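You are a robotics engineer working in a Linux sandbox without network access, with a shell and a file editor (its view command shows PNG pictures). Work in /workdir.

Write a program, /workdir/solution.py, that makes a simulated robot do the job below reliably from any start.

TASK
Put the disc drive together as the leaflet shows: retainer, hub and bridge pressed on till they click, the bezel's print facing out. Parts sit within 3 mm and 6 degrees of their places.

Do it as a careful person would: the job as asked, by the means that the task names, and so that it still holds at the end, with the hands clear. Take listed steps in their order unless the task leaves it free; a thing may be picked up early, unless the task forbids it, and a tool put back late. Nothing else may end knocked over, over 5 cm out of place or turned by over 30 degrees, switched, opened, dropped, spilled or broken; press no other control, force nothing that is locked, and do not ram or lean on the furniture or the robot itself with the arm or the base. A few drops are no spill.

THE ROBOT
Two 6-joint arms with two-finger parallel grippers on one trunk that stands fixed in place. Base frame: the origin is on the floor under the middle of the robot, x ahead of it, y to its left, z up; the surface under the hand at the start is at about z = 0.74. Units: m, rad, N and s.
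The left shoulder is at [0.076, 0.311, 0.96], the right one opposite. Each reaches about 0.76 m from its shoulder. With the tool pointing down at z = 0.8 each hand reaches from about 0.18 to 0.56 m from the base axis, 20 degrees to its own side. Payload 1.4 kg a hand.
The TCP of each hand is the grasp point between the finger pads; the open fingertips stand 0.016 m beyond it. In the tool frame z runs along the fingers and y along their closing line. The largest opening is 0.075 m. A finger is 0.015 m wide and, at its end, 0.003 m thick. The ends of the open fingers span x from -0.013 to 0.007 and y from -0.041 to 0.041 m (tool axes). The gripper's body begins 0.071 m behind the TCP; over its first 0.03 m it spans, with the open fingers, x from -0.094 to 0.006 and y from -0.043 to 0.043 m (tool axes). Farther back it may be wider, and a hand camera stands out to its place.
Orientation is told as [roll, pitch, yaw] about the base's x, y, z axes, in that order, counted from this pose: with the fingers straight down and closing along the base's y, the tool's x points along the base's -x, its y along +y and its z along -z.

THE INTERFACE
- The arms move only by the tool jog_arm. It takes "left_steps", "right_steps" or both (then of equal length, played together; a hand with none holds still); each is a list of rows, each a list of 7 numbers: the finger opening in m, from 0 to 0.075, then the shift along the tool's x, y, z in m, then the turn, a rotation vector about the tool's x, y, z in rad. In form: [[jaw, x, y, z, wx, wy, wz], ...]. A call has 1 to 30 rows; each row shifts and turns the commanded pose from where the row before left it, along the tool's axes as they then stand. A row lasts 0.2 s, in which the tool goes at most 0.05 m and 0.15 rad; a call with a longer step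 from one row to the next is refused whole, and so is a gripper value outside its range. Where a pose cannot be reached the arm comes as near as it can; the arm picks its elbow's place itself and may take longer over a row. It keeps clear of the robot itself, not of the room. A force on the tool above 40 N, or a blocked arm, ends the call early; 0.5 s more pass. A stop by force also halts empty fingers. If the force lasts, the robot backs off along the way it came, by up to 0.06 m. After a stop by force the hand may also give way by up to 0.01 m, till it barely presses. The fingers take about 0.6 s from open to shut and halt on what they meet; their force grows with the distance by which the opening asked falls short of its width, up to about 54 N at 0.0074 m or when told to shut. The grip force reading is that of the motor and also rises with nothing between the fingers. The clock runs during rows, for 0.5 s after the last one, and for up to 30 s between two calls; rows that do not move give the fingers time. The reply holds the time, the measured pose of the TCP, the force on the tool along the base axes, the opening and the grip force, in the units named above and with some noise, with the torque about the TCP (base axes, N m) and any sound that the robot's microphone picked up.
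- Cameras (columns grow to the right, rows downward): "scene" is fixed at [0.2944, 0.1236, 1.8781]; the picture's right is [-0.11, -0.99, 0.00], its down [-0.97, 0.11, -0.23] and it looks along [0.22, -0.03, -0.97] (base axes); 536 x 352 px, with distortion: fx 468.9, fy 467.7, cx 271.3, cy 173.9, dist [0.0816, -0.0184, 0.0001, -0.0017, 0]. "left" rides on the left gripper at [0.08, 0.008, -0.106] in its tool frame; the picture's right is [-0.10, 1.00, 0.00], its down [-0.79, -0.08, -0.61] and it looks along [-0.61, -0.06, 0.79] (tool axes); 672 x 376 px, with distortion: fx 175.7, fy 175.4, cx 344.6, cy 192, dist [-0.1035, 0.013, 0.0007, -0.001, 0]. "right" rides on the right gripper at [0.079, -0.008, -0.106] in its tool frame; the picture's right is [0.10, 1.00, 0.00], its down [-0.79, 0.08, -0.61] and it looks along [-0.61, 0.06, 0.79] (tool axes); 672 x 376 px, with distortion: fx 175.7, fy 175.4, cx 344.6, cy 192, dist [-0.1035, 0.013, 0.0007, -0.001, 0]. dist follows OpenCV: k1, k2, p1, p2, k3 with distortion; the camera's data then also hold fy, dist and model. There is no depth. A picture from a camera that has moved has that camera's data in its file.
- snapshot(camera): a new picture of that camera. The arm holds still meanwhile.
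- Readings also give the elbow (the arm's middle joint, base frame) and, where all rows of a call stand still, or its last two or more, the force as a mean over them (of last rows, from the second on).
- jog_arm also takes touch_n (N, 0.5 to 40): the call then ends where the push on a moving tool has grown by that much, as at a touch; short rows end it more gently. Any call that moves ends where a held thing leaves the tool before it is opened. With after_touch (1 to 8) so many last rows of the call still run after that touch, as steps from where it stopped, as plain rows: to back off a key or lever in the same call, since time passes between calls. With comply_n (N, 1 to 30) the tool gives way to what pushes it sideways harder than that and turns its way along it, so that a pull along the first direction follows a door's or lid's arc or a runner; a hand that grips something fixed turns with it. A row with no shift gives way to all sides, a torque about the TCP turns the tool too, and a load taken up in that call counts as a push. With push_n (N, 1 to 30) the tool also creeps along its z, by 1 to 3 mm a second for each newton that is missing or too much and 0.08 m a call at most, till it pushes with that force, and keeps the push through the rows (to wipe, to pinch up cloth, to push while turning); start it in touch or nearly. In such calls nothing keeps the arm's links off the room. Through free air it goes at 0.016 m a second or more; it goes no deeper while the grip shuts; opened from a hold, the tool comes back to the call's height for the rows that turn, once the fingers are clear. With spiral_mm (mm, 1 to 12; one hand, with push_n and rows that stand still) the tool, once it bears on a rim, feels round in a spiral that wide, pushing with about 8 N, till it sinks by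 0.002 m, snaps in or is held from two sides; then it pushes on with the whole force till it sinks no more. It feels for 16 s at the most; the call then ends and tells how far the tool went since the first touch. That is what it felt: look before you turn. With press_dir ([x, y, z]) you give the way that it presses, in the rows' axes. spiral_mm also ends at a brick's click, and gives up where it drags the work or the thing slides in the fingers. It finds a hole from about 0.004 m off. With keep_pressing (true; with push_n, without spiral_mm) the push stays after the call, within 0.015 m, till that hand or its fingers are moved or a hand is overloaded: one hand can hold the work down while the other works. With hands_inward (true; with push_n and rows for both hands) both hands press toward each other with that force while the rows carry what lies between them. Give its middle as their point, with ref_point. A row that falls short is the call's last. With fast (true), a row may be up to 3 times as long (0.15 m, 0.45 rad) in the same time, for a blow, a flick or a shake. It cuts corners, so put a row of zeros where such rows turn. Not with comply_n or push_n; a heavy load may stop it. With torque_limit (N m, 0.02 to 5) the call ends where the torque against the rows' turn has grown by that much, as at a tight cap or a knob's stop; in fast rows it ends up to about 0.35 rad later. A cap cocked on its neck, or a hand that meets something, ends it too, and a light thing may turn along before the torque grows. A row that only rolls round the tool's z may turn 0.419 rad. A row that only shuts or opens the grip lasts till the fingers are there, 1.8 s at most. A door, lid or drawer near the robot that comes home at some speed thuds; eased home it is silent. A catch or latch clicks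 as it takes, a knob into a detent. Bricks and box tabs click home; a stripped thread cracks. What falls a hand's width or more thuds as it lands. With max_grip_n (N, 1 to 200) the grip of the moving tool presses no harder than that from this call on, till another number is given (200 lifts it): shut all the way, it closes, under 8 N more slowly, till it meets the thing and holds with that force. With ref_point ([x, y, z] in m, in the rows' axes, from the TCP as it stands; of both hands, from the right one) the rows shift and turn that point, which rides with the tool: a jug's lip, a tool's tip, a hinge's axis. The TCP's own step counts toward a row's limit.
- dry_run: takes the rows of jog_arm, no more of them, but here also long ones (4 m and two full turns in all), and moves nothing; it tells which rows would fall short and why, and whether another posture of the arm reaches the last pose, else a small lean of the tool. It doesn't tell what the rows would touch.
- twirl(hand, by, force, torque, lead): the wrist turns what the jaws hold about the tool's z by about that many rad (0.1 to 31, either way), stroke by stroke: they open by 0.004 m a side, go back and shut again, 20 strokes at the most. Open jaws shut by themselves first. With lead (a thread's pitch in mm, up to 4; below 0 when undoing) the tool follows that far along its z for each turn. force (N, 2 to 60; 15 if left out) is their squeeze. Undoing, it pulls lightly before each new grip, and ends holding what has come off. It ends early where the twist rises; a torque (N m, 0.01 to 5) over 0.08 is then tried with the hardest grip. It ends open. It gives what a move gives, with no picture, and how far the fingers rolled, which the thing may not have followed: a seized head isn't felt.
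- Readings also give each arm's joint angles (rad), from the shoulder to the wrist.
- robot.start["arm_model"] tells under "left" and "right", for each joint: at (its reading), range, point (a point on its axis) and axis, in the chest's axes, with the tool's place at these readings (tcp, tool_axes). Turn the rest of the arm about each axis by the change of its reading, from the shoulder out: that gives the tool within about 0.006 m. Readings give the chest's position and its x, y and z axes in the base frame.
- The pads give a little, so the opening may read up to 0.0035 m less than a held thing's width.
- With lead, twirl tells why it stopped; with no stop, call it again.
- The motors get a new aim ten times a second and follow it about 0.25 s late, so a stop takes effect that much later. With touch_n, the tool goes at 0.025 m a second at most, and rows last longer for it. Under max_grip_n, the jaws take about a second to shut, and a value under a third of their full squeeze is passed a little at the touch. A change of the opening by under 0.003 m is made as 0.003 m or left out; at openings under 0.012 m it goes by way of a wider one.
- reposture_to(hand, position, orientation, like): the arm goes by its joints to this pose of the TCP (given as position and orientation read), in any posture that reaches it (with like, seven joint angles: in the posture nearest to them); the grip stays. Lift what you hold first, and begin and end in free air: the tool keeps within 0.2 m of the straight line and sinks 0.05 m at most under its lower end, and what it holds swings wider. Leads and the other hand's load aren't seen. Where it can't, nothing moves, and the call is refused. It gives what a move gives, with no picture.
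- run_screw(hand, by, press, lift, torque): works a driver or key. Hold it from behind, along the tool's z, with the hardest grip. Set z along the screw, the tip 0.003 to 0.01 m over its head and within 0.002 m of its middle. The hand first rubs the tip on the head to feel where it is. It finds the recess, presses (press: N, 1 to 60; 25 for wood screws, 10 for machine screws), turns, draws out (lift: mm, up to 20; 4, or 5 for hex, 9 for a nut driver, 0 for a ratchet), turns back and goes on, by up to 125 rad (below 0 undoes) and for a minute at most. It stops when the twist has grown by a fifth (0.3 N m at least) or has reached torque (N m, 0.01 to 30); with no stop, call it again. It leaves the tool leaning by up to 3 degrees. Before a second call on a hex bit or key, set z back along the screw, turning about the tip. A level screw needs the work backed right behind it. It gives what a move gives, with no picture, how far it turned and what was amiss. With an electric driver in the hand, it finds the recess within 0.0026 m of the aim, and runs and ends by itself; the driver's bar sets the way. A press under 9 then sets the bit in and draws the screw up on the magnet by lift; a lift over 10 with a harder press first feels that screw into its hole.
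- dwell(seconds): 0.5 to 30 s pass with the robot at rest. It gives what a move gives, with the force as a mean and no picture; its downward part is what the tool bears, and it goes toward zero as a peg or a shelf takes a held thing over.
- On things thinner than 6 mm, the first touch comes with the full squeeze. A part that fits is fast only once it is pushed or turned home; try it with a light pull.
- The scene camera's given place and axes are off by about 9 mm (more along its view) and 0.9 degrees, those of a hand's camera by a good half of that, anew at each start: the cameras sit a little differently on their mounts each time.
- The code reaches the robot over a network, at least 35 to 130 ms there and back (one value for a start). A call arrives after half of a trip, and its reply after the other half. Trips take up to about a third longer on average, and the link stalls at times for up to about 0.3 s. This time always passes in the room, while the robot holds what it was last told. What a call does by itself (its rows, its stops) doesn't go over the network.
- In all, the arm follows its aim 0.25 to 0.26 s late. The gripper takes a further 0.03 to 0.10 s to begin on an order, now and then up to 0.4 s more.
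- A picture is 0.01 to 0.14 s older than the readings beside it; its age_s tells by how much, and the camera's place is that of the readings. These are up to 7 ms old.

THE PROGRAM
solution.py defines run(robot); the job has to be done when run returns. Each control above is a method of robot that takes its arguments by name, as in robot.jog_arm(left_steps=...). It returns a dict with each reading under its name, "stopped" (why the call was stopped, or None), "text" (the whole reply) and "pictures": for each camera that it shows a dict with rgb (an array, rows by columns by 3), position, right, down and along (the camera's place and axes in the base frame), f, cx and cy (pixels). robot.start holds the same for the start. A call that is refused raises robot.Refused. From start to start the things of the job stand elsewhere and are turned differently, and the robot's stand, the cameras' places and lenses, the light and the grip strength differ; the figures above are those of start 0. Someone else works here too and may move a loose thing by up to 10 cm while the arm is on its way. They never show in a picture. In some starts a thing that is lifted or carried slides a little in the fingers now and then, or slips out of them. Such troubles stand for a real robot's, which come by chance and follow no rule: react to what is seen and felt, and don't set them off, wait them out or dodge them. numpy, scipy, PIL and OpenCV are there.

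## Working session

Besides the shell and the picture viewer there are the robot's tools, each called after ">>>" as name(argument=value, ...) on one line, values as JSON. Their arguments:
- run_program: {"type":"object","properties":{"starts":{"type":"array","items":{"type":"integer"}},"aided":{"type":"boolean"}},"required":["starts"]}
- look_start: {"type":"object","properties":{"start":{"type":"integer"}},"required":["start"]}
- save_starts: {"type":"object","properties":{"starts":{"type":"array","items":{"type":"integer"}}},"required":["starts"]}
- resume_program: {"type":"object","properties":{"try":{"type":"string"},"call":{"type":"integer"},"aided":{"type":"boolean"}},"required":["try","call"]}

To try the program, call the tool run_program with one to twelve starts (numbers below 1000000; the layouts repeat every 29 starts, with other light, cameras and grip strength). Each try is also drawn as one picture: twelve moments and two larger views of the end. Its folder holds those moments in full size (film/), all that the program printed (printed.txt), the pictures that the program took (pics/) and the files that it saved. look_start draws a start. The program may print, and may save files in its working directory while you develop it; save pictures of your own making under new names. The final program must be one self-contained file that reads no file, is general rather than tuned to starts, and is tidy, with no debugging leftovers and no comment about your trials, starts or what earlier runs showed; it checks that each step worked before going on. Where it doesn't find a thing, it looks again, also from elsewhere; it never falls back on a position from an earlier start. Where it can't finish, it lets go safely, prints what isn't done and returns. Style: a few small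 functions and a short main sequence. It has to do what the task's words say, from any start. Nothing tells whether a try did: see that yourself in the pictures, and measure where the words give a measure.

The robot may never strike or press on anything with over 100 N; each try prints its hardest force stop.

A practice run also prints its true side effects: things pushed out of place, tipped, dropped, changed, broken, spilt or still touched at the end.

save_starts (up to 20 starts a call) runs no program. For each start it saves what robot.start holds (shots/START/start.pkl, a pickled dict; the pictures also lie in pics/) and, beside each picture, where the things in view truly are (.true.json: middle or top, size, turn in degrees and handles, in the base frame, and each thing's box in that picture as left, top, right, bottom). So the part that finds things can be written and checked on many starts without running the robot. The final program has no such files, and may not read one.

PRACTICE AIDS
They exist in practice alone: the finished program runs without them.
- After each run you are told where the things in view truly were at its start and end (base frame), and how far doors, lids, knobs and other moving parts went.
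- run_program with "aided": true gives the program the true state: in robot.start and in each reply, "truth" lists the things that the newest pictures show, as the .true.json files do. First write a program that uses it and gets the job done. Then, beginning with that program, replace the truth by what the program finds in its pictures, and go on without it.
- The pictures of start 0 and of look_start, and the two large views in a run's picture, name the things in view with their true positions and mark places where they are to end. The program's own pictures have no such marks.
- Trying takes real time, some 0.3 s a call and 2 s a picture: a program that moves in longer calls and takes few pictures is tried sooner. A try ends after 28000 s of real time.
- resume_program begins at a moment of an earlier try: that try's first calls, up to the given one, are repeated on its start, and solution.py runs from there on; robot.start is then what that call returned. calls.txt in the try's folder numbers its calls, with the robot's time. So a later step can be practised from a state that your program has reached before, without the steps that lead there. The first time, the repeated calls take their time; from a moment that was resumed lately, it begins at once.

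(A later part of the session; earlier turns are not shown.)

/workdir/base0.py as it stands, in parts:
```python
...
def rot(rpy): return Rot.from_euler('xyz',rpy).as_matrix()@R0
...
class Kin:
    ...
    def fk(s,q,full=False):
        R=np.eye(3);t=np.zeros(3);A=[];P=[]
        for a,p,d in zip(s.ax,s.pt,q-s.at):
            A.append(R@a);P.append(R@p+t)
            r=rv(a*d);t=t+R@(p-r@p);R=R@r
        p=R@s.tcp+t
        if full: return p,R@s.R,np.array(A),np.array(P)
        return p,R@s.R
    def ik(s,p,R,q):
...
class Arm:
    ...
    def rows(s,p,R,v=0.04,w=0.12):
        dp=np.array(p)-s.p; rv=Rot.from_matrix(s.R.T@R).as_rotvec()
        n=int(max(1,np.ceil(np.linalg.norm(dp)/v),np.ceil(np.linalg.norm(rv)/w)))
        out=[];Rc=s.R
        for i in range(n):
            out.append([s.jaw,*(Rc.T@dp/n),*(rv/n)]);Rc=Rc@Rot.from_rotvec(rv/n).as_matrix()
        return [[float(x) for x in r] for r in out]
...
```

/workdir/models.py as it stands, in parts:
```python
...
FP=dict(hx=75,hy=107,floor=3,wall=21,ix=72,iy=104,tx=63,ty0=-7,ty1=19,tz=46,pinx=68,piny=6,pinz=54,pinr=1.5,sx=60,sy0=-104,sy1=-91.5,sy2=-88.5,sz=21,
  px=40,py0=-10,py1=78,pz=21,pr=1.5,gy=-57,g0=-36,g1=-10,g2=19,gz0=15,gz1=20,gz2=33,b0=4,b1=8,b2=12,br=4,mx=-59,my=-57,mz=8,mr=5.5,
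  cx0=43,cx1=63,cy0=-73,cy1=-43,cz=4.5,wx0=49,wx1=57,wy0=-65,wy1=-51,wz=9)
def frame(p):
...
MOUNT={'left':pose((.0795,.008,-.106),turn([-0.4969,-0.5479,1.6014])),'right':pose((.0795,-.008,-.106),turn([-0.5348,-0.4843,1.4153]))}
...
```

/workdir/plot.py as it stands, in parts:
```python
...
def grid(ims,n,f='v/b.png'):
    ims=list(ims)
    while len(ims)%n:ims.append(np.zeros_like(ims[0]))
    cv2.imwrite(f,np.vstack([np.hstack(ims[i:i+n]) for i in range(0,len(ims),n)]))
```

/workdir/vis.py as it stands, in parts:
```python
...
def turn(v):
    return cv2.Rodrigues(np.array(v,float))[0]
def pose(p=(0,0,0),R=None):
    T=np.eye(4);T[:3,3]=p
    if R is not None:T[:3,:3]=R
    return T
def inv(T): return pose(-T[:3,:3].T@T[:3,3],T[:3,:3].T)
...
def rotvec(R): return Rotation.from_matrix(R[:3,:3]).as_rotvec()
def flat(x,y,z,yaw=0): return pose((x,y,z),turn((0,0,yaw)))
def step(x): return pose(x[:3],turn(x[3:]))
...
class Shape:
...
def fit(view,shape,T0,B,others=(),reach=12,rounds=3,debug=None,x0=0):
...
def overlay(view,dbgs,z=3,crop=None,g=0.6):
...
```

View /workdir/v/leaf.png

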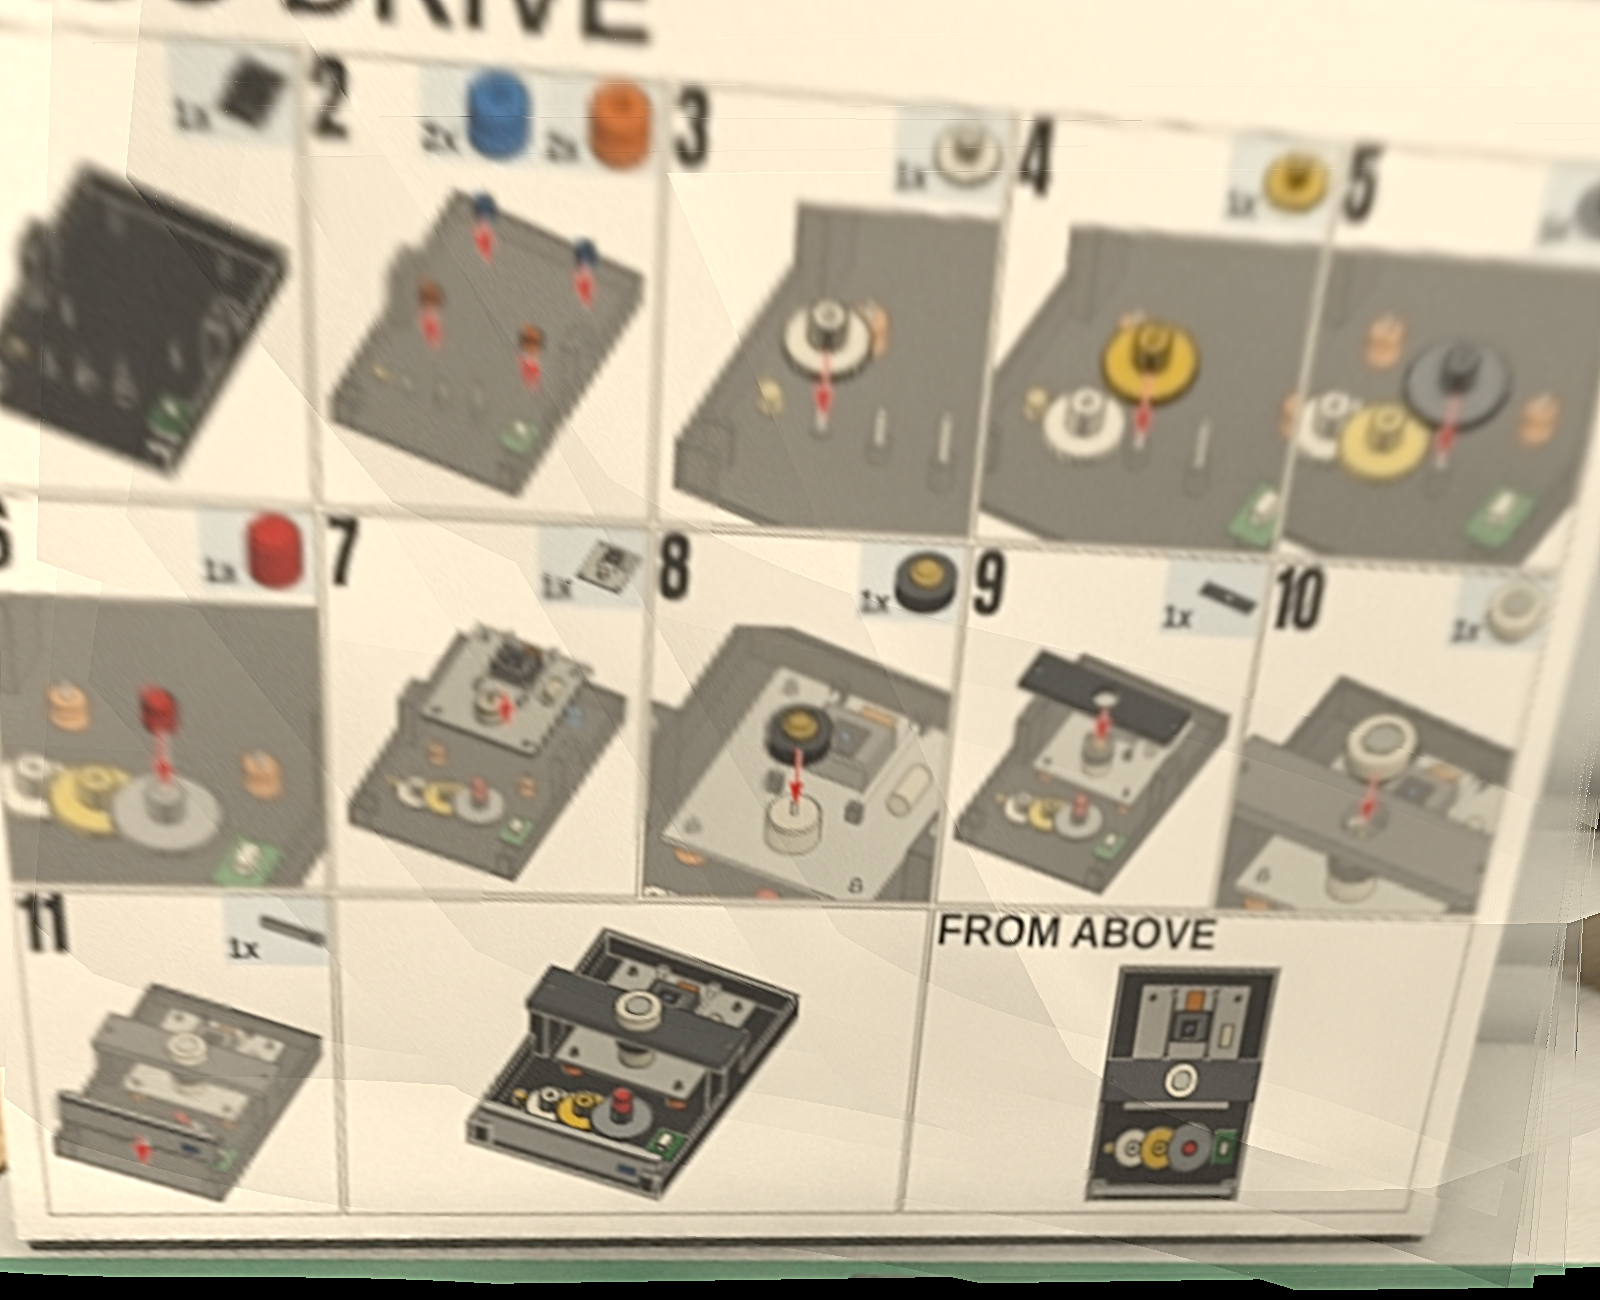

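View /workdir/start0/pics/000_scene.png

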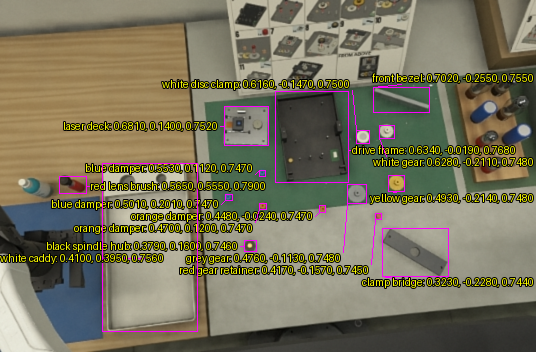

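```bash
cd /workdir && rm -f fobs.pkl pnp0.pkl && cat > t7.py <<'E'
from models import *;from kin import *;from plot import *;import pickle
np.set_printoptions(precision=1,suppress=True,linewidth=170)
views=pickle.load(open('views.pkl','rb'));GPf,MT=pickle.load(open('gp.pkl','rb'));out={}
for s in (15,19):
    st=pickle.load(open(f'shots/{s}/start.pkl','rb'))
    for side in MOUNT:
        k=Kin(st,side);rows=[]
        for s_,sd,v,oth,truth,rd,cmd in views:
            if (s_,sd)!=(s,side):continue
            T=v.true@MT[s,side];q=np.array(rd[side+'_joint angles'])[J]
            qr,e=k.ik(np.array(rd[side+'_position']),rot(rd[side+'_orientation']),q)
            qt,e=k.ik(T[:3,3],T[:3,:3],q);qc,e=k.ik(*cmd,q)
            rows.append((qr,qt,qc,T,np.linalg.norm(v.true[:3,3]-truth[0]['centre'])))
        out[s,side]=rows
        print(s,side,len(rows))
        if side=='left':
            for r in rows[:32]:print(r[0].round(1),(r[1]-r[0])*1e3,(r[2]-r[0])*1e3,round(r[4],2))
pickle.dump(out,open('err.pkl','wb'))
print(st['arm_model']['left'])
E
python3 t7.py
```

```text
15 left 33
[0.2 0.2 1.6 1.4 1.6 0.2] [ -2.2 -90.8  86.6 -97.2 -59.3   2.2] [ 0.3 -0.8  1.  -0.6 -1.9 -1.7] 0.45
[0.4 0.8 1.  1.3 1.6 0.3] [  -6.5 -123.3  205.8 -187.3  -54.1   -2. ] [  1.2  11.   25.2 -22.7 -10.   15.3] 0.3
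[0.4 0.8 1.2 1.1 1.6 0.3] [  -6.7 -104.7  180.2 -181.7  -52.8   -2.4] [  1.4  14.9  23.2 -28.5  -8.7  13.4] 0.24
[0.3 1.1 0.8 1.3 1.6 0.3] [  -5.3 -167.   268.5 -250.4  -53.7   -2.7] [ -4.3  16.9  11.    9.   -9.7 -14.1] 0.2
[0.4 0.8 1.4 0.7 1.7 0.3] [  -7.7  -86.   184.6 -153.7  -53.2   -3.6] [  4.6 -30.2  -4.4 -28.9  12.8   5.4] 0.21
[0.3 0.9 1.  0.9 1.7 0.3] [  -4.6 -126.2  226.3 -198.6  -53.3   -6.3] [ -5.8  28.2 -23.   30.3   1.6 -13.3] 0.18
[ 0.3  0.7  1.3  0.9  1.5 -0.6] [  -8.1 -109.3  183.2 -180.6  -60.    -7.6] [ -6.5  23.  -19.   20.7 -13.2 -20.9] 0.23
[ 0.3  1.   0.8  1.1  1.5 -0.6] [ -11.1 -167.7  282.3 -243.6  -59.7   -9. ] [  1.9  24.2   4.2  24.7  -9.6 -10.8] 0.22
[ 0.3  1.1  0.5  1.4  1.6 -1.3] [ -14.1 -244.3  474.8 -319.7  -67.    -8.8] [  6.9  23.8  26.9  13.7  10.4 -21.3] 0.22
[ 0.6  1.   0.8  1.3  1.6 -1.1] [   1.8 -129.2  244.6 -207.7  -60.4    1.4] [ -3.8  34.8 -42.9  28.9   4.4  16.1] 0.18
[ 0.5  0.8  1.2  1.1  1.6 -1.8] [   2.8  -82.9  139.4 -149.9  -61.1    3.2] [ -6.  -35.9  19.5 -20.3   4.2 -22.7] 0.17
[ 0.4  0.9  0.9  1.2  1.6 -1.9] [ -10.3 -125.4  218.1 -189.9  -61.4   -2.4] [  5.7  32.4 -16.7  29.5   1.6 -18. ] 0.22
[ 0.4  1.1  0.8  1.5  1.6 -0.4] [  -5.3 -147.5  275.1 -235.3  -62.6    3. ] [ 3.3 23.  -7.7 17.   2.2 24. ] 0.24
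[0.3 1.  0.9 1.3 1.6 0.9] [  -6.4 -133.   241.4 -205.2  -56.7   -4.8] [ -5.7 -36.5  10.  -15.3 -10.3  22.5] 0.22
[0.3 0.8 1.3 1.1 1.6 1.8] [  -4.   -96.3  161.  -160.1  -55.8   -3. ] [ -3.3 -30.6   4.4  -8.  -10.9  19.3] 0.2
[0.1 0.8 1.4 1.  1.6 1.7] [ -19.5  -96.6  159.1 -159.7  -61.7  -13. ] [  6.  -25.5  -1.2  -3.2  -6.9 -20.3] 0.18
[0.2 0.5 1.7 0.9 1.6 0. ] [ -14.2  -80.1  117.7 -139.4  -64.5   -8.4] [  3.8  18.1   9.3 -24.5  -7.  -11.9] 0.31
[0.2 0.1 2.4 0.  1.6 0. ] [ -8.4 -92.1  87.8 -96.9 -53.4  -7.8] [  2.   12.3   6.6 -22.8   1.3 -11.3] 0.32
[0.7 0.9 1.2 1.  1.6 0. ] [   2.8  -85.3  149.4 -166.6  -59.1    4. ] [  2.    8.8  22.6 -27.6  -9.1 -14.7] 0.26
[ 0.7  0.5  2.1 -0.1  1.6  0. ] [  10.6  -55.1   79.2 -119.6  -36.4    6.7] [  4.    9.4  10.4 -20.6   7.4 -15.5] 0.27
[0.7 1.1 0.9 1.1 1.6 0. ] [   4.9  -87.4  168.4 -175.4  -49.7   11.7] [  0.2  18.5   3.4 -13.   -9.2 -18.9] 0.26
[0.7 0.6 1.8 0.1 1.6 0. ] [   9.   -52.2   84.  -121.3  -35.2    2.9] [  2.7  19.8   4.7 -25.4   4.2 -14.3] 0.25
[0.2 0.4 2.1 0.6 1.6 0. ] [  -9.3  -73.   101.5 -132.8  -65.7   -8.5] [ -6.9  18.5   0.5 -14.2 -12.1 -19.4] 0.34
[ 0.2  0.1  2.7 -0.3  1.6  0. ] [  -0.3 -101.2   89.4  -91.   -49.2   -1.6] [  2.8  20.    2.6 -34.5   0.9 -12.2] 0.37
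[-0.1  1.1  1.   1.1  1.6  0. ] [ -26.2 -134.4  247.3 -210.9  -64.8  -23.6] [ -0.4  27.5  -2.5 -10.2 -12.2 -16. ] 0.27
[-0.1  0.8  1.5  0.3  1.6  0. ] [ -26.2  -91.5  155.8 -161.4  -65.1  -20.2] [ -0.2  15.7   5.7 -22.5 -12.6 -10.3] 0.24
[-0.2  1.1  1.   1.1  1.6  1.4] [ -22.1  -72.8  178.6 -176.1  -74.3  -27.6] [ -3.8  17.9 -21.1 -13.4 -15.1  13.4] 0.18
[-0.2  1.1  0.8  1.1  1.6  1.1] [ -37.8 -207.1  376.1 -270.9  -79.5  -32.3] [  173.1   -75.3   198.8   -92.7   -12.9 -2485. ] 0.21
[0.6 0.6 1.9 0.7 1.6 0. ] [   2.8  -62.8   93.4 -131.5  -63.7    8.3] [  8.    7.9  10.  -33.8  17.   -0.5] 0.31
[ 0.6  0.2  2.5 -0.2  1.5 -0. ] [  15.5  -71.2   77.9 -108.5  -39.5   11.1] [ 14.9  10.7   3.8 -45.6  23.8   2.8] 0.33
[0.6 1.  0.8 1.3 1.6 0. ] [  -0.8 -126.5  230.6 -206.6  -58.4    5.5] [ -2.9  13.1   2.3 -24.4   0.1  -8.6] 0.26
[0.6 1.  1.1 0.6 1.6 0. ] [   4.2  -83.4  159.8 -165.1  -40.2   -1.1] [ -1.2  19.6  -8.  -26.5  10.   -9.5] 0.19
15 right 6
19 left 24
[0.3 0.3 1.6 1.3 1.6 0.3] [ -6.7 -16.7  17.9 -14.5  10.3  20.4] [ 0.9 -0.8  1.1 -0.2 -0.  -0.1] 0.42
[0.4 0.9 0.9 1.4 1.6 0.4] [  0.2 -38.6  75.8 -56.6  15.1  29. ] [ -1.4  25.  -28.2  19.9  -1.7  10.7] 0.29
[0.4 0.9 1.1 1.1 1.6 0.4] [ -1.  -17.3  36.8 -32.8  13.4  26.2] [ -1.1  19.8  10.3 -17.4  -1.1   8. ] 0.24
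[0.4 0.9 1.2 0.8 1.7 0.4] [ -0.7  -9.9  28.1 -26.2   7.3  27.6] [ -1.3 -34.   17.1 -20.5  12.4  -8.3] 0.19
[0.4 1.1 0.8 1.  1.7 0.4] [  5.  -30.3  63.4 -44.3   9.6  28.7] [ -4.   23.5 -16.4  18.9   2.9  -9.4] 0.17
[0.5 0.6 1.7 0.4 1.8 0.4] [ -2.   -3.4  14.6 -17.7   9.1  25.3] [  4.6 -23.1  14.1 -26.3  18.3  10.9] 0.23
[ 0.4  0.8  1.1  1.   1.5 -0.5] [  2.4 -22.4  47.5 -39.1   9.5  26.7] [ -7.6  25.3 -19.   22.1 -14.6 -17.3] 0.23
[ 0.5  1.   0.9  1.2  1.6 -1.1] [ -5.1 -18.3  38.  -28.4   6.3  21.2] [  5.2  26.  -19.7  21.7  12.3 -16.1] 0.2
[ 0.5  0.9  1.   1.2  1.6 -1.7] [-1.   1.4  7.  -5.9 15.  29.4] [  8.4 -32.7  13.1 -13.8  11.6 -15.2] 0.17
[ 0.4  1.1  0.7  1.4  1.6 -1.9] [ -3.1 -11.4  22.7 -14.7  10.6  29.6] [  4.8  28.1 -32.9  29.3   5.5 -11.3] 0.21
[ 0.4  1.3  0.3  1.5  1.6 -1.5] [ -3.7 -59.3 121.5 -73.1   4.4  29.4] [ -91.2  808.9 -304.7   11.3    6.  2500.5] 0.21
[ 0.6  0.5  2.2  0.5  1.6 -2. ] [ -8.8   0.2   5.4 -11.6  13.8  19.3] [0. 0. 0. 0. 0. 0.] 0.19
[ 0.7  0.3  2.5 -0.2  1.6 -0. ] [ -8.4   0.8  11.3 -20.1  -0.8  15.1] [ -4.9   9.8   6.8 -22.7  16.9   7.2] 0.33
[-0.2  1.1  0.9  1.1  1.6  0. ] [ 0.5  1.4 -4.7 -5.3  2.9 30.6] [ -1.7  11.7  17.1 -19.7   1.9  -5.9] 0.32
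[-0.2  0.8  1.6  0.2  1.6  0. ] [ 10.1  -8.   17.5 -23.5  14.6  45.8] [ -1.8   9.7  10.3 -29.   -0.3  -4.9] 0.29
[0.9 0.9 1.2 1.  1.6 0. ] [ -3.5 -15.5  37.6 -27.8  13.1  26.5] [  2.2  14.6  14.4 -19.   -0.1 -11.5] 0.3
[ 0.9  0.5  2.1 -0.   1.6  0. ] [ -8.5  -2.9  20.5 -21.6   5.6  20.6] [  1.2  15.4   7.9 -26.3  -1.7 -12.8] 0.3
[0.7 1.1 0.9 1.1 1.6 0. ] [ -4.3 -25.   52.4 -35.7  11.4  26.4] [  2.1  24.2   0.4 -15.5   1.9 -12. ] 0.25
[0.7 0.7 1.7 0.1 1.6 0. ] [ -5.3  -7.3  24.9 -24.3   3.   20.5] [  1.3  14.9   9.2 -29.   -2.4 -13.9] 0.23
[0.1 1.1 1.  1.1 1.6 0. ] [  1.9  -5.3  10.3 -15.2   5.9  29.7] [ -3.8  20.4  -1.9  -9.6  -7.1 -14.5] 0.25
[0.1 0.7 1.7 0.3 1.6 0. ] [ 1.  -0.4  2.4 -7.2  1.9 29.9] [ -3.7  13.5   1.  -16.6  -4.5  -8.3] 0.23
[0.  1.1 0.8 1.2 1.6 0.5] [ -2.7  -8.4  15.3 -18.6   8.3  32.3] [  147.9  -228.    491.7  -240.7    -8.1 -1909.7] 0.21
[-0.2  1.2  0.8  1.1  1.6  0.4] [ 9.1  4.7 -6.3 -8.8  4.  43.9] [ 159.8 -708.5 1240.  -523.7   -5.  -358. ] 0.29
[-0.2  0.8  1.8  0.   1.8  0.4] [  4.5  12.9 -20.   13.8   6.1  38.1] [  80.5 -586.1  840.6 -302.8 -235.4 -360.7] 0.27
19 right 10
{'at': [0.32306, 0.29548, 0.0, 1.5708, 1.26833, 1.57376, 0.31957], 'range': [[-2.58309, 3.01942], [-1.53589, 2.05949], [0.0, 0.0], [0.03491, 3.05433], [-1.53589, 1.53589], [0.03491, 3.10669], [-2.05949, 2.05949]], 'point': [[0.06, 0.3, -0.0409], [0.079, 0.2936, 0.0], [0.079, 0.2936, 0.0], [0.1519, 0.2692, 0.2526], [0.3907, 0.1893, 0.2386], [0.4286, 0.1766, 0.1649], [0.3914, 0.1891, 0.1293]], 'axis': [[0.0, 0.0, -1.0], [0.3175, 0.9483, 0.0], [0.0, 0.0, 0.0], [0.3175, 0.9483, 0.0], [0.3175, 0.9483, 0.0], [0.9482, -0.3175, 0.0069], [-0.0075, -0.0006, 1.0]], 'slides': [False, False, False, False, False, False, False], 'tcp': [0.3484, 0.1894, -0.002], 'tool_axes': [[-1.0, 0.0035, -0.0075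], [0.0035, 1.0, 0.0007], [0.0075, 0.0006, -1.0]]}
```

```bash
cd /workdir && cat > t8.py <<'E'
from models import *;from kin import *;import pickle
from scipy.optimize import least_squares
np.set_printoptions(precision=1,suppress=True,linewidth=170)
out=pickle.load(open('err.pkl','rb'))
for (s,side),rows in out.items():
    st=pickle.load(open(f'shots/{s}/start.pkl','rb'));k=Kin(st,side);print(s,side)
    for qr,qt,qc,T,d in rows[:22 if side=='left' else 6]:
        p,R=k.fk(qr);A=turn([0,0,-qr[0]])
        print(qr.round(1),A.T@(T[:3,3]-p)*1e3,A.T@rotvec(T[:3,:3]@R.T)*1e3,round(d,2))
    if len(rows)<15:continue
    def res(x,use):
        x=x*use;r=[]
        for qr,qt,qc,T,d in rows:
            sg=np.clip((qc-qr)/0.015,-1,1)
            M=step(x[6:12])@pose(*k.fk(qr+x[:6]+x[18:24]*sg))@step(x[12:18]);E=inv(M@MOUNT[side])@T@MOUNT[side];r+=[E[:3,3]/d*200,rotvec(E)*200]
        return np.r_[np.concatenate(r),x*3]
    for name,use in dict(j=[1]*6+[0]*18,jb=[1]*12+[0]*12,jt=[1]*6+[0]*6+[1]*6+[0]*6,jbt=[1]*18+[0]*6,all=[1]*24).items():
        o=least_squares(res,np.zeros(24),args=(np.array(use),),loss='soft_l1');print(name,o.fun[:-24].reshape(-1,6).std(0),o.x[np.array(use)>0]*1e3)
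E
python3 t8.py
```

```text
15 left
[0.2 0.2 1.6 1.4 1.6 0.2] [ 0.7 -9.4  1.5] [ -59.3 -101.3    2.9] 0.45
[0.4 0.8 1.  1.3 1.6 0.3] [ 0.5 -6.2 -1. ] [ -53.6 -105.     0.9] 0.3
[0.4 0.8 1.2 1.1 1.6 0.3] [ 0.8 -5.9 -0.5] [ -52.3 -106.4    0.9] 0.24
[0.3 1.1 0.8 1.3 1.6 0.3] [10.3 -6.3 10.5] [ -52.7 -149.1   -3.4] 0.2
[0.4 0.8 1.4 0.7 1.7 0.3] [-13.8  -5.3  -5.8] [-50.5 -55.   -8.7] 0.21
[0.3 0.9 1.  0.9 1.7 0.3] [-2.9 -6.3  5.6] [-47.2 -98.2 -20.5] 0.18
[ 0.3  0.7  1.3  0.9  1.5 -0.6] [-0.6 -6.1  2.7] [ -56.  -107.9  -13.5] 0.23
[ 0.3  1.   0.8  1.1  1.5 -0.6] [ 3.9 -4.  10.4] [ -54.3 -130.5  -13.9] 0.22
[ 0.3  1.1  0.5  1.4  1.6 -1.3] [-9.5 -4.1 -4.2] [-65. -90.  -2.] 0.22
[ 0.6  1.   0.8  1.3  1.6 -1.1] [ -0.2 -11.   -3.5] [-60.5 -92.1  -4.4] 0.18
[ 0.5  0.8  1.2  1.1  1.6 -1.8] [  3.1 -11.5   0.5] [-61.3 -93.3  -0.2] 0.17
[ 0.4  0.9  0.9  1.2  1.6 -1.9] [-0.2 -5.1  3.7] [-60.4 -97.6   2.1] 0.22
[ 0.4  1.1  0.8  1.5  1.6 -0.4] [ 0.6 -8.2 -8.1] [ -61.8 -107.9   14.7] 0.24
[0.3 1.  0.9 1.3 1.6 0.9] [-1.6 -6.3  1.2] [-56.3 -97.1   1.3] 0.22
[0.3 0.8 1.3 1.1 1.6 1.8] [-0.1 -7.4  6.2] [-55.6 -95.5   0.3] 0.2
[0.1 0.8 1.4 1.  1.6 1.7] [-0.9 -1.6  5.9] [-60.5 -98.    5.4] 0.18
[0.2 0.5 1.7 0.9 1.6 0. ] [ 2.  -5.5 -1.2] [ -63.2 -102.4    2.4] 0.31
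[0.2 0.1 2.4 0.  1.6 0. ] [-1.6 -5.7 13.9] [ -37.5 -101.5  -30. ] 0.32
[0.7 0.9 1.2 1.  1.6 0. ] [  4.3 -11.2  -0.6] [ -59.4 -102.3   -2.1] 0.26
[ 0.7  0.5  2.1 -0.1  1.6  0. ] [  3.2 -10.9  13. ] [-33.6 -95.1 -27.2] 0.27
[0.7 1.1 0.9 1.1 1.6 0. ] [  6.  -11.1  -2.7] [-50.5 -94.1   3.9] 0.26
[0.7 0.6 1.8 0.1 1.6 0. ] [  3.1 -10.3  11.6] [-30.3 -89.3 -27.8] 0.25
j [6.9 5.2 5.3 2.7 1.1 1.4] [  -6.7  -94.8  165.6 -168.1  -57.8   -4.1]
jb [2.8 3.1 2.2 2.5 1.  1.2] [-12.2  24.4  -8.1 -97.2 -63.6 -22.2  -6.3  -4.8   2.5  -4.  -16.5  13.6]
jt [6.6 6.  4.2 2.7 1.1 1.3] [ -10.3 -121.5  149.8 -121.5  -60.8   -4.2    0.3   -0.6   15.7   -2.5   -5.8    3.9]
jbt [2.9 3.  2.1 2.5 1.  1.2] [-12.3  32.1 -15.3 -92.  -63.5 -11.   -4.4  -6.    2.4  -4.8 -18.6  13.2   0.3   1.2  -1.4   0.1  -5.4  11. ]
all [2.9 2.6 2.4 1.9 1.1 1. ] [-14.   30.6  -7.7 -94.6 -65.6 -11.9   1.5  -6.1   2.4  -4.5 -24.1  13.2   0.6   0.7   0.4   1.1  -4.3  11.6  -6.6  -1.9  -7.2  -5.5  -3.5  -0.9]
15 right
[0.7 0.6 1.9 0.7 1.6 0. ] [-0.5  0.6  0.2] [  8.5 -21.3   9. ] 0.43
[ 0.7  0.2  2.6 -0.2  1.6  0. ] [-1.8 -2.5  2. ] [ 12.3 -25.5   1.3] 0.47
[0.3 1.  0.9 1.3 1.6 0. ] [-1.4  1.3  1.4] [ -5.6 -22.3  16.7] 0.41
[0.3 0.9 1.4 0.3 1.6 0. ] [-1.9  2.3  0.1] [ -7.6 -17.1  12.3] 0.35
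[ 0.5  0.8  1.5  0.9  1.6 -0. ] [-0.1  0.9 -0.6] [  4.7 -19.8   7.6] 0.37
[ 0.5  0.4  2.3 -0.1  1.6 -0. ] [-2.3  0.3  1.2] [  4.3 -26.    4.2] 0.4
19 left
[0.3 0.3 1.6 1.3 1.6 0.3] [-0.7  2.9  0.3] [ 10.1 -13.4  27.2] 0.42
[0.4 0.9 0.9 1.4 1.6 0.4] [-0.9  1.2 -2.5] [ 14.3 -19.6  29.2] 0.29
[0.4 0.9 1.1 1.1 1.6 0.4] [-0.   1.6 -1.9] [ 12.9 -13.5  27.5] 0.24
[0.4 0.9 1.2 0.8 1.7 0.4] [-0.6  0.5 -2.2] [  0.5 -11.1  29.1] 0.19
[0.4 1.1 0.8 1.  1.7 0.4] [-1.3 -2.2 -1. ] [  0.4 -14.5  25.1] 0.17
[0.5 0.6 1.7 0.4 1.8 0.4] [-0.1  1.4 -1.5] [ -1.8 -11.7  28.3] 0.23
[ 0.4  0.8  1.1  1.   1.5 -0.5] [-2.3 -0.5 -1.8] [  3.8 -11.7  25.6] 0.23
[ 0.5  1.   0.9  1.2  1.6 -1.1] [-2.1  3.  -0.9] [ 5.6 -8.5 26.4] 0.2
[ 0.5  0.9  1.   1.2  1.6 -1.7] [-2.   3.2 -1.7] [16.   2.7 29.8] 0.17
[ 0.4  1.1  0.7  1.4  1.6 -1.9] [-1.8  3.7  0.3] [ 9.8 -3.4 32.9] 0.21
[ 0.4  1.3  0.3  1.5  1.6 -1.5] [-1.2  2.5 -0.5] [  3.5 -10.8  33.2] 0.21
[ 0.6  0.5  2.2  0.5  1.6 -2. ] [-0.8  5.3 -0.2] [14.3 -6.1 27.8] 0.19
[ 0.7  0.3  2.5 -0.2  1.6 -0. ] [-0.5  2.  -1. ] [-9.2 -7.7 20.5] 0.33
[-0.2  1.1  0.9  1.1  1.6  0. ] [ 2.4 -1.1  0.1] [ 2.5 -8.6 30.2] 0.32
[-0.2  0.8  1.6  0.2  1.6  0. ] [ 0.4 -4.8  0.9] [-13.8 -14.3  36. ] 0.29
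[0.9 0.9 1.2 1.  1.6 0. ] [-3.   2.5 -2.2] [12.7 -5.8 30.2] 0.3
[ 0.9  0.5  2.1 -0.   1.6  0. ] [-3.   3.6 -2.4] [-6.9 -4.  28.6] 0.3
[0.7 1.1 0.9 1.1 1.6 0. ] [-2.7  2.7 -1.3] [11.  -8.4 30.8] 0.25
[0.7 0.7 1.7 0.1 1.6 0. ] [-2.6  2.2 -1.7] [-9.  -6.8 23.9] 0.23
[0.1 1.1 1.  1.1 1.6 0. ] [ 1.5 -1.2 -0.4] [  5.4 -10.5  27.9] 0.25
[0.1 0.7 1.7 0.3 1.6 0. ] [ 0.9 -1.5  0. ] [-12.7  -5.3  26.2] 0.23
[0.  1.1 0.8 1.2 1.6 0.5] [ 2.4  1.4 -0.3] [  7.4 -12.1  35.2] 0.21
j [1.8 1.3 1.1 1.  0.7 0.8] [ -1.5  -7.1  17.4 -18.1   8.5  28. ]
jb [1.5 1.  0.7 0.9 0.7 0.6] [  1.7  -0.8   8.2  -4.3   6.1  35.7  11.2   3.5  -5.2  -0.5 -12.   -4.6]
jt [1.7 1.2 1.  1.  0.7 0.7] [ -0.6  -8.8  11.1  -9.3  11.1  14.2   1.3  -1.2   2.4   3.1  -1.6 -14.1]
jbt [1.4 0.8 0.6 0.9 0.7 0.6] [  2.5   9.2   0.2  -3.2   7.2  18.7  11.8   4.2  -3.2  -0.6 -13.   -5.7   0.9  -0.8  -0.4   1.1  -3.5 -18.7]
all [1.4 0.8 0.7 0.8 0.7 0.5] [  2.4  10.8  -1.2  -2.    8.1  18.7  13.3   4.1  -4.5  -0.8 -14.8  -6.1   0.9  -1.   -0.9   2.4  -3.7 -18.7  -1.1  -1.7  -3.   -3.7  -1.7  -0.8]
19 right
[ 0.4 -0.1  2.   1.3  1.6  0.4] [-4.5  1.7  0.6] [12.7 -4.  10.9] 0.59
[0.4 0.6 1.9 0.7 1.6 0. ] [ 1.5 -0.6 -3.4] [ 19.6 -10.4  13. ] 0.43
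[ 0.4  0.2  2.6 -0.2  1.6  0. ] [-1.9 -0.8 -1.3] [  5.6 -15.2  11.3] 0.47
[0.5 0.4 2.2 0.6 1.6 0. ] [-4.3 -1.7 -0.1] [ 6.6 -4.8 19.5] 0.48
[ 0.5 -0.1  2.7  0.   1.6  0. ] [-2.8  0.6  1.6] [  7.5 -19.4  12. ] 0.53
[0.3 1.1 0.9 0.7 1.6 0. ] [-2.6 -2.2 -2.2] [-1.7 -5.5 16.5] 0.3
```

```bash
cd /workdir && cat > t9.py <<'E'
from models import *;from kin import *;from plot import *;import pickle
np.set_printoptions(precision=1,suppress=True,linewidth=170)
FP.update(hx=74.5,hy=106.6,floor=3.8,wall=21,ix=71,iy=103.3,tx=62,ty0=-7.8,ty1=19.4,tz=45.8,sx=58,sy0=-102.6,sy1=-91.1,sy2=-87.1,sz=21,gy=-56,b0=5,b1=9.8,b2=14.5,br=5,mx=-58.4,my=-56,mz=10.2,mr=4.5,cx0=43,cx1=62.7,cy0=-70.8,cy1=-41,cz=5,wx0=49.6,wx1=56.8,wy0=-62.5,wy1=-49.2,wz=9.7,py1=80,pz=22,gz0=20,gz1=25,gz2=36)
F=Shape(*frame(FP))
views=pickle.load(open('views.pkl','rb'));ims=[]
for s_,sd,v,oth,truth,rd,cmd in views[2:6]:
    t=truth[0];W=flat(*t['centre'][:2],0.741,np.radians(t['yaw']));d={}
    T,q,H=fit(v,F,inv(v.true)@W,np.eye(6)*.005,oth,3,1,d);print(q,rd['truth'][0] if 'truth' in rd else '',rd['left_wrist_force']);ims.append(overlay(v,[d],2,(800,560)))
    Tr=pose(rd['left_position'],rot(rd['left_orientation']))@MOUNT['left'];E=inv(Tr)@v.told;print(E[:3,3]*1e3,rotvec(E)*1e3)
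grid(ims,2)
E
python3 t9.py
```

```text
0.577276526859049 {'name': 'drive frame', 'centre': [0.548, 0.14, 0.768], 'size': [0.15, 0.214, 0.054], 'yaw': -90.0, 'tilt': 0, 'foot_top_z': [0.741, 0.795]} [0.4, 0.4, 2.4]
[ 0.2  0.1 -0.2] [-1.3 -0.3  1.1]
0.5940293424587235 {'name': 'drive frame', 'centre': [0.548, 0.14, 0.768], 'size': [0.15, 0.214, 0.054], 'yaw': -90.0, 'tilt': 0, 'foot_top_z': [0.741, 0.795]} [-5.1, 1.9, 1.0]
[-0.4  1.7 -0.5] [-4.4  0.1 -1.6]
0.6233188422811283 {'name': 'drive frame', 'centre': [0.548, 0.14, 0.768], 'size': [0.15, 0.214, 0.054], 'yaw': -90.0, 'tilt': 0, 'foot_top_z': [0.741, 0.795]} [2.7, -0.5, -1.9]
[ 0.3 -1.1 -0.6] [6.8 1.8 2.1]
0.6184283689488659 {'name': 'drive frame', 'centre': [0.548, 0.14, 0.768], 'size': [0.15, 0.214, 0.054], 'yaw': -90.0, 'tilt': 0, 'foot_top_z': [0.741, 0.795]} [-9.5, 2.3, 0.2]
[ 0.2  0.3 -0.8] [ 3.7 -0.1  1.5]
```

View /workdir/v/b.png

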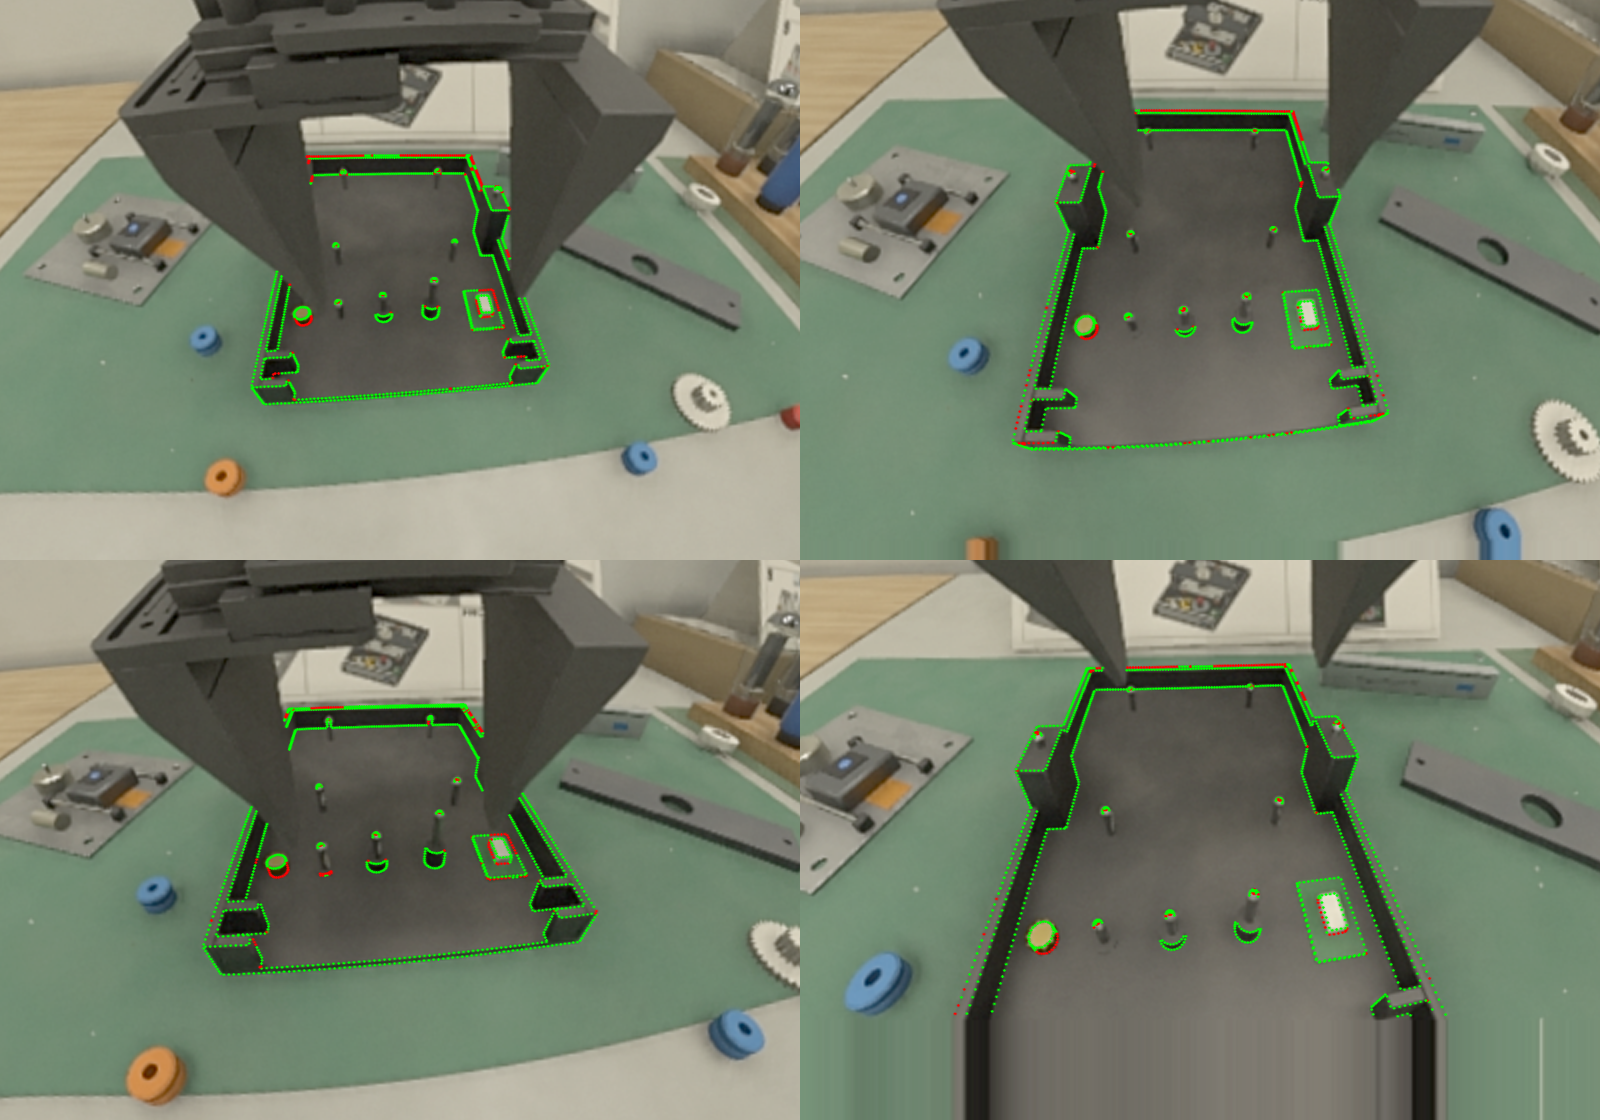

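```bash
cd /workdir && cat > t10.py <<'E'
import pickle,json,numpy as np,cv2
from plot import grid
ims=[];ALL={}
COL={'orange':(30,120,240),'blue':(220,100,20),'white g':(230,230,230),'yellow':(0,210,230),'grey':(130,130,130),'laser':(160,140,140),'white d':(250,200,250),'front':(200,200,0),'red g':(0,0,220),'black':(0,0,0),'clamp':(80,80,80),'drive':(50,50,50)}
for s in range(29):
    th={}
    for c in ('scene','left','right'):
        for t in json.load(open(f'shots/{s}/pics/000_{c}.true.json'))['things']:th[t['name'],tuple(t['centre'])]=t
    ALL[s]=list(th.values())
    im=np.full((250,330,3),(150,190,150),np.uint8);f=lambda p:(int(165-p[1]*300),int(260-p[0]*300))
    for k in(-1,1):
        for r in (.48,.63):cv2.circle(im,f((.06,.3*k)),int(r*300),(120,160,120))
    far=[]
    for t in th.values():
        c=np.array(t['centre'][:2]);a=np.radians(t['yaw']);R=np.array([[np.cos(a),-np.sin(a)],[np.sin(a),np.cos(a)]])
        col=[v for k,v in COL.items() if t['name'].startswith(k) and 'capac' not in t['name']]
        P=np.array([f(c+R@(np.array(t['size'][:2])*k/2)) for k in((1,1),(1,-1),(-1,-1),(-1,1))])
        if col:
            cv2.fillPoly(im,[P],col[0]);r=np.hypot(c[0]-.06,abs(c[1])-.3)
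            if t['size'][0]>.09:cv2.line(im,f(c),f(c+R@[0,-.03]),(0,0,255))
            if r>.58 and 'frame' not in t['name'] or t['tilt']>12:far.append((t['name'],round(float(r),2))+((t['tilt'],) if t['tilt']>12 else ()))
        else:cv2.polylines(im,[P],True,(255,255,255))
    cv2.putText(im,str(s),(3,15),0,.5,(0,0,0));ims.append(im);print(s,len([t for t in th.values() if any(t['name'].startswith(k) for k in COL) and 'capac' not in t['name']]),far)
grid(ims,5);pickle.dump(ALL,open('layouts.pkl','wb'))
E
python3 t10.py
```

```text
0 14 [('laser deck', 0.64), ('front bezel', 0.64)]
1 14 [('grey gear', 0.66), ('front bezel', 0.61)]
2 14 [('grey gear', 0.6), ('laser deck', 0.59), ('white disc clamp', 0.58)]
3 14 [('yellow gear', 0.63), ('front bezel', 0.61)]
4 14 [('blue damper', 0.63), ('front bezel', 0.61), ('clamp bridge', 0.63)]
5 14 [('white gear', 0.59), ('clamp bridge', 0.61)]
6 14 [('laser deck', 0.62), ('front bezel', 0.69)]
7 14 [('front bezel', 0.62)]
8 14 [('front bezel', 0.61), ('red gear retainer', 0.68)]
9 14 []
10 14 [('orange damper', 0.59), ('blue damper', 0.63), ('front bezel', 0.63)]
11 14 [('front bezel', 0.62)]
12 14 [('orange damper', 0.68), ('laser deck', 0.62), ('clamp bridge', 0.63)]
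13 14 [('front bezel', 0.62)]
14 14 [('laser deck', 0.6), ('front bezel', 0.64)]
15 14 [('front bezel', 0.64)]
16 14 [('blue damper', 0.64), ('front bezel', 0.64)]
17 13 [('front bezel', 0.68)]
18 14 [('white gear', 0.58)]
19 14 [('front bezel', 0.62), ('red gear retainer', 0.65)]
20 14 [('laser deck', 0.62), ('front bezel', 0.69), ('red gear retainer', 0.67)]
21 14 [('front bezel', 0.61)]
22 13 [('laser deck', 0.59), ('clamp bridge', 0.63)]
23 14 [('front bezel', 0.69)]
24 14 [('white disc clamp', 0.6), ('front bezel', 0.6, 85)]
25 14 [('orange damper', 0.67), ('front bezel', 0.68), ('clamp bridge', 0.6)]
26 13 [('front bezel', 0.62), ('clamp bridge', 0.62)]
27 14 [('front bezel', 0.61), ('red gear retainer', 0.59)]
28 14 [('laser deck', 0.59)]
```

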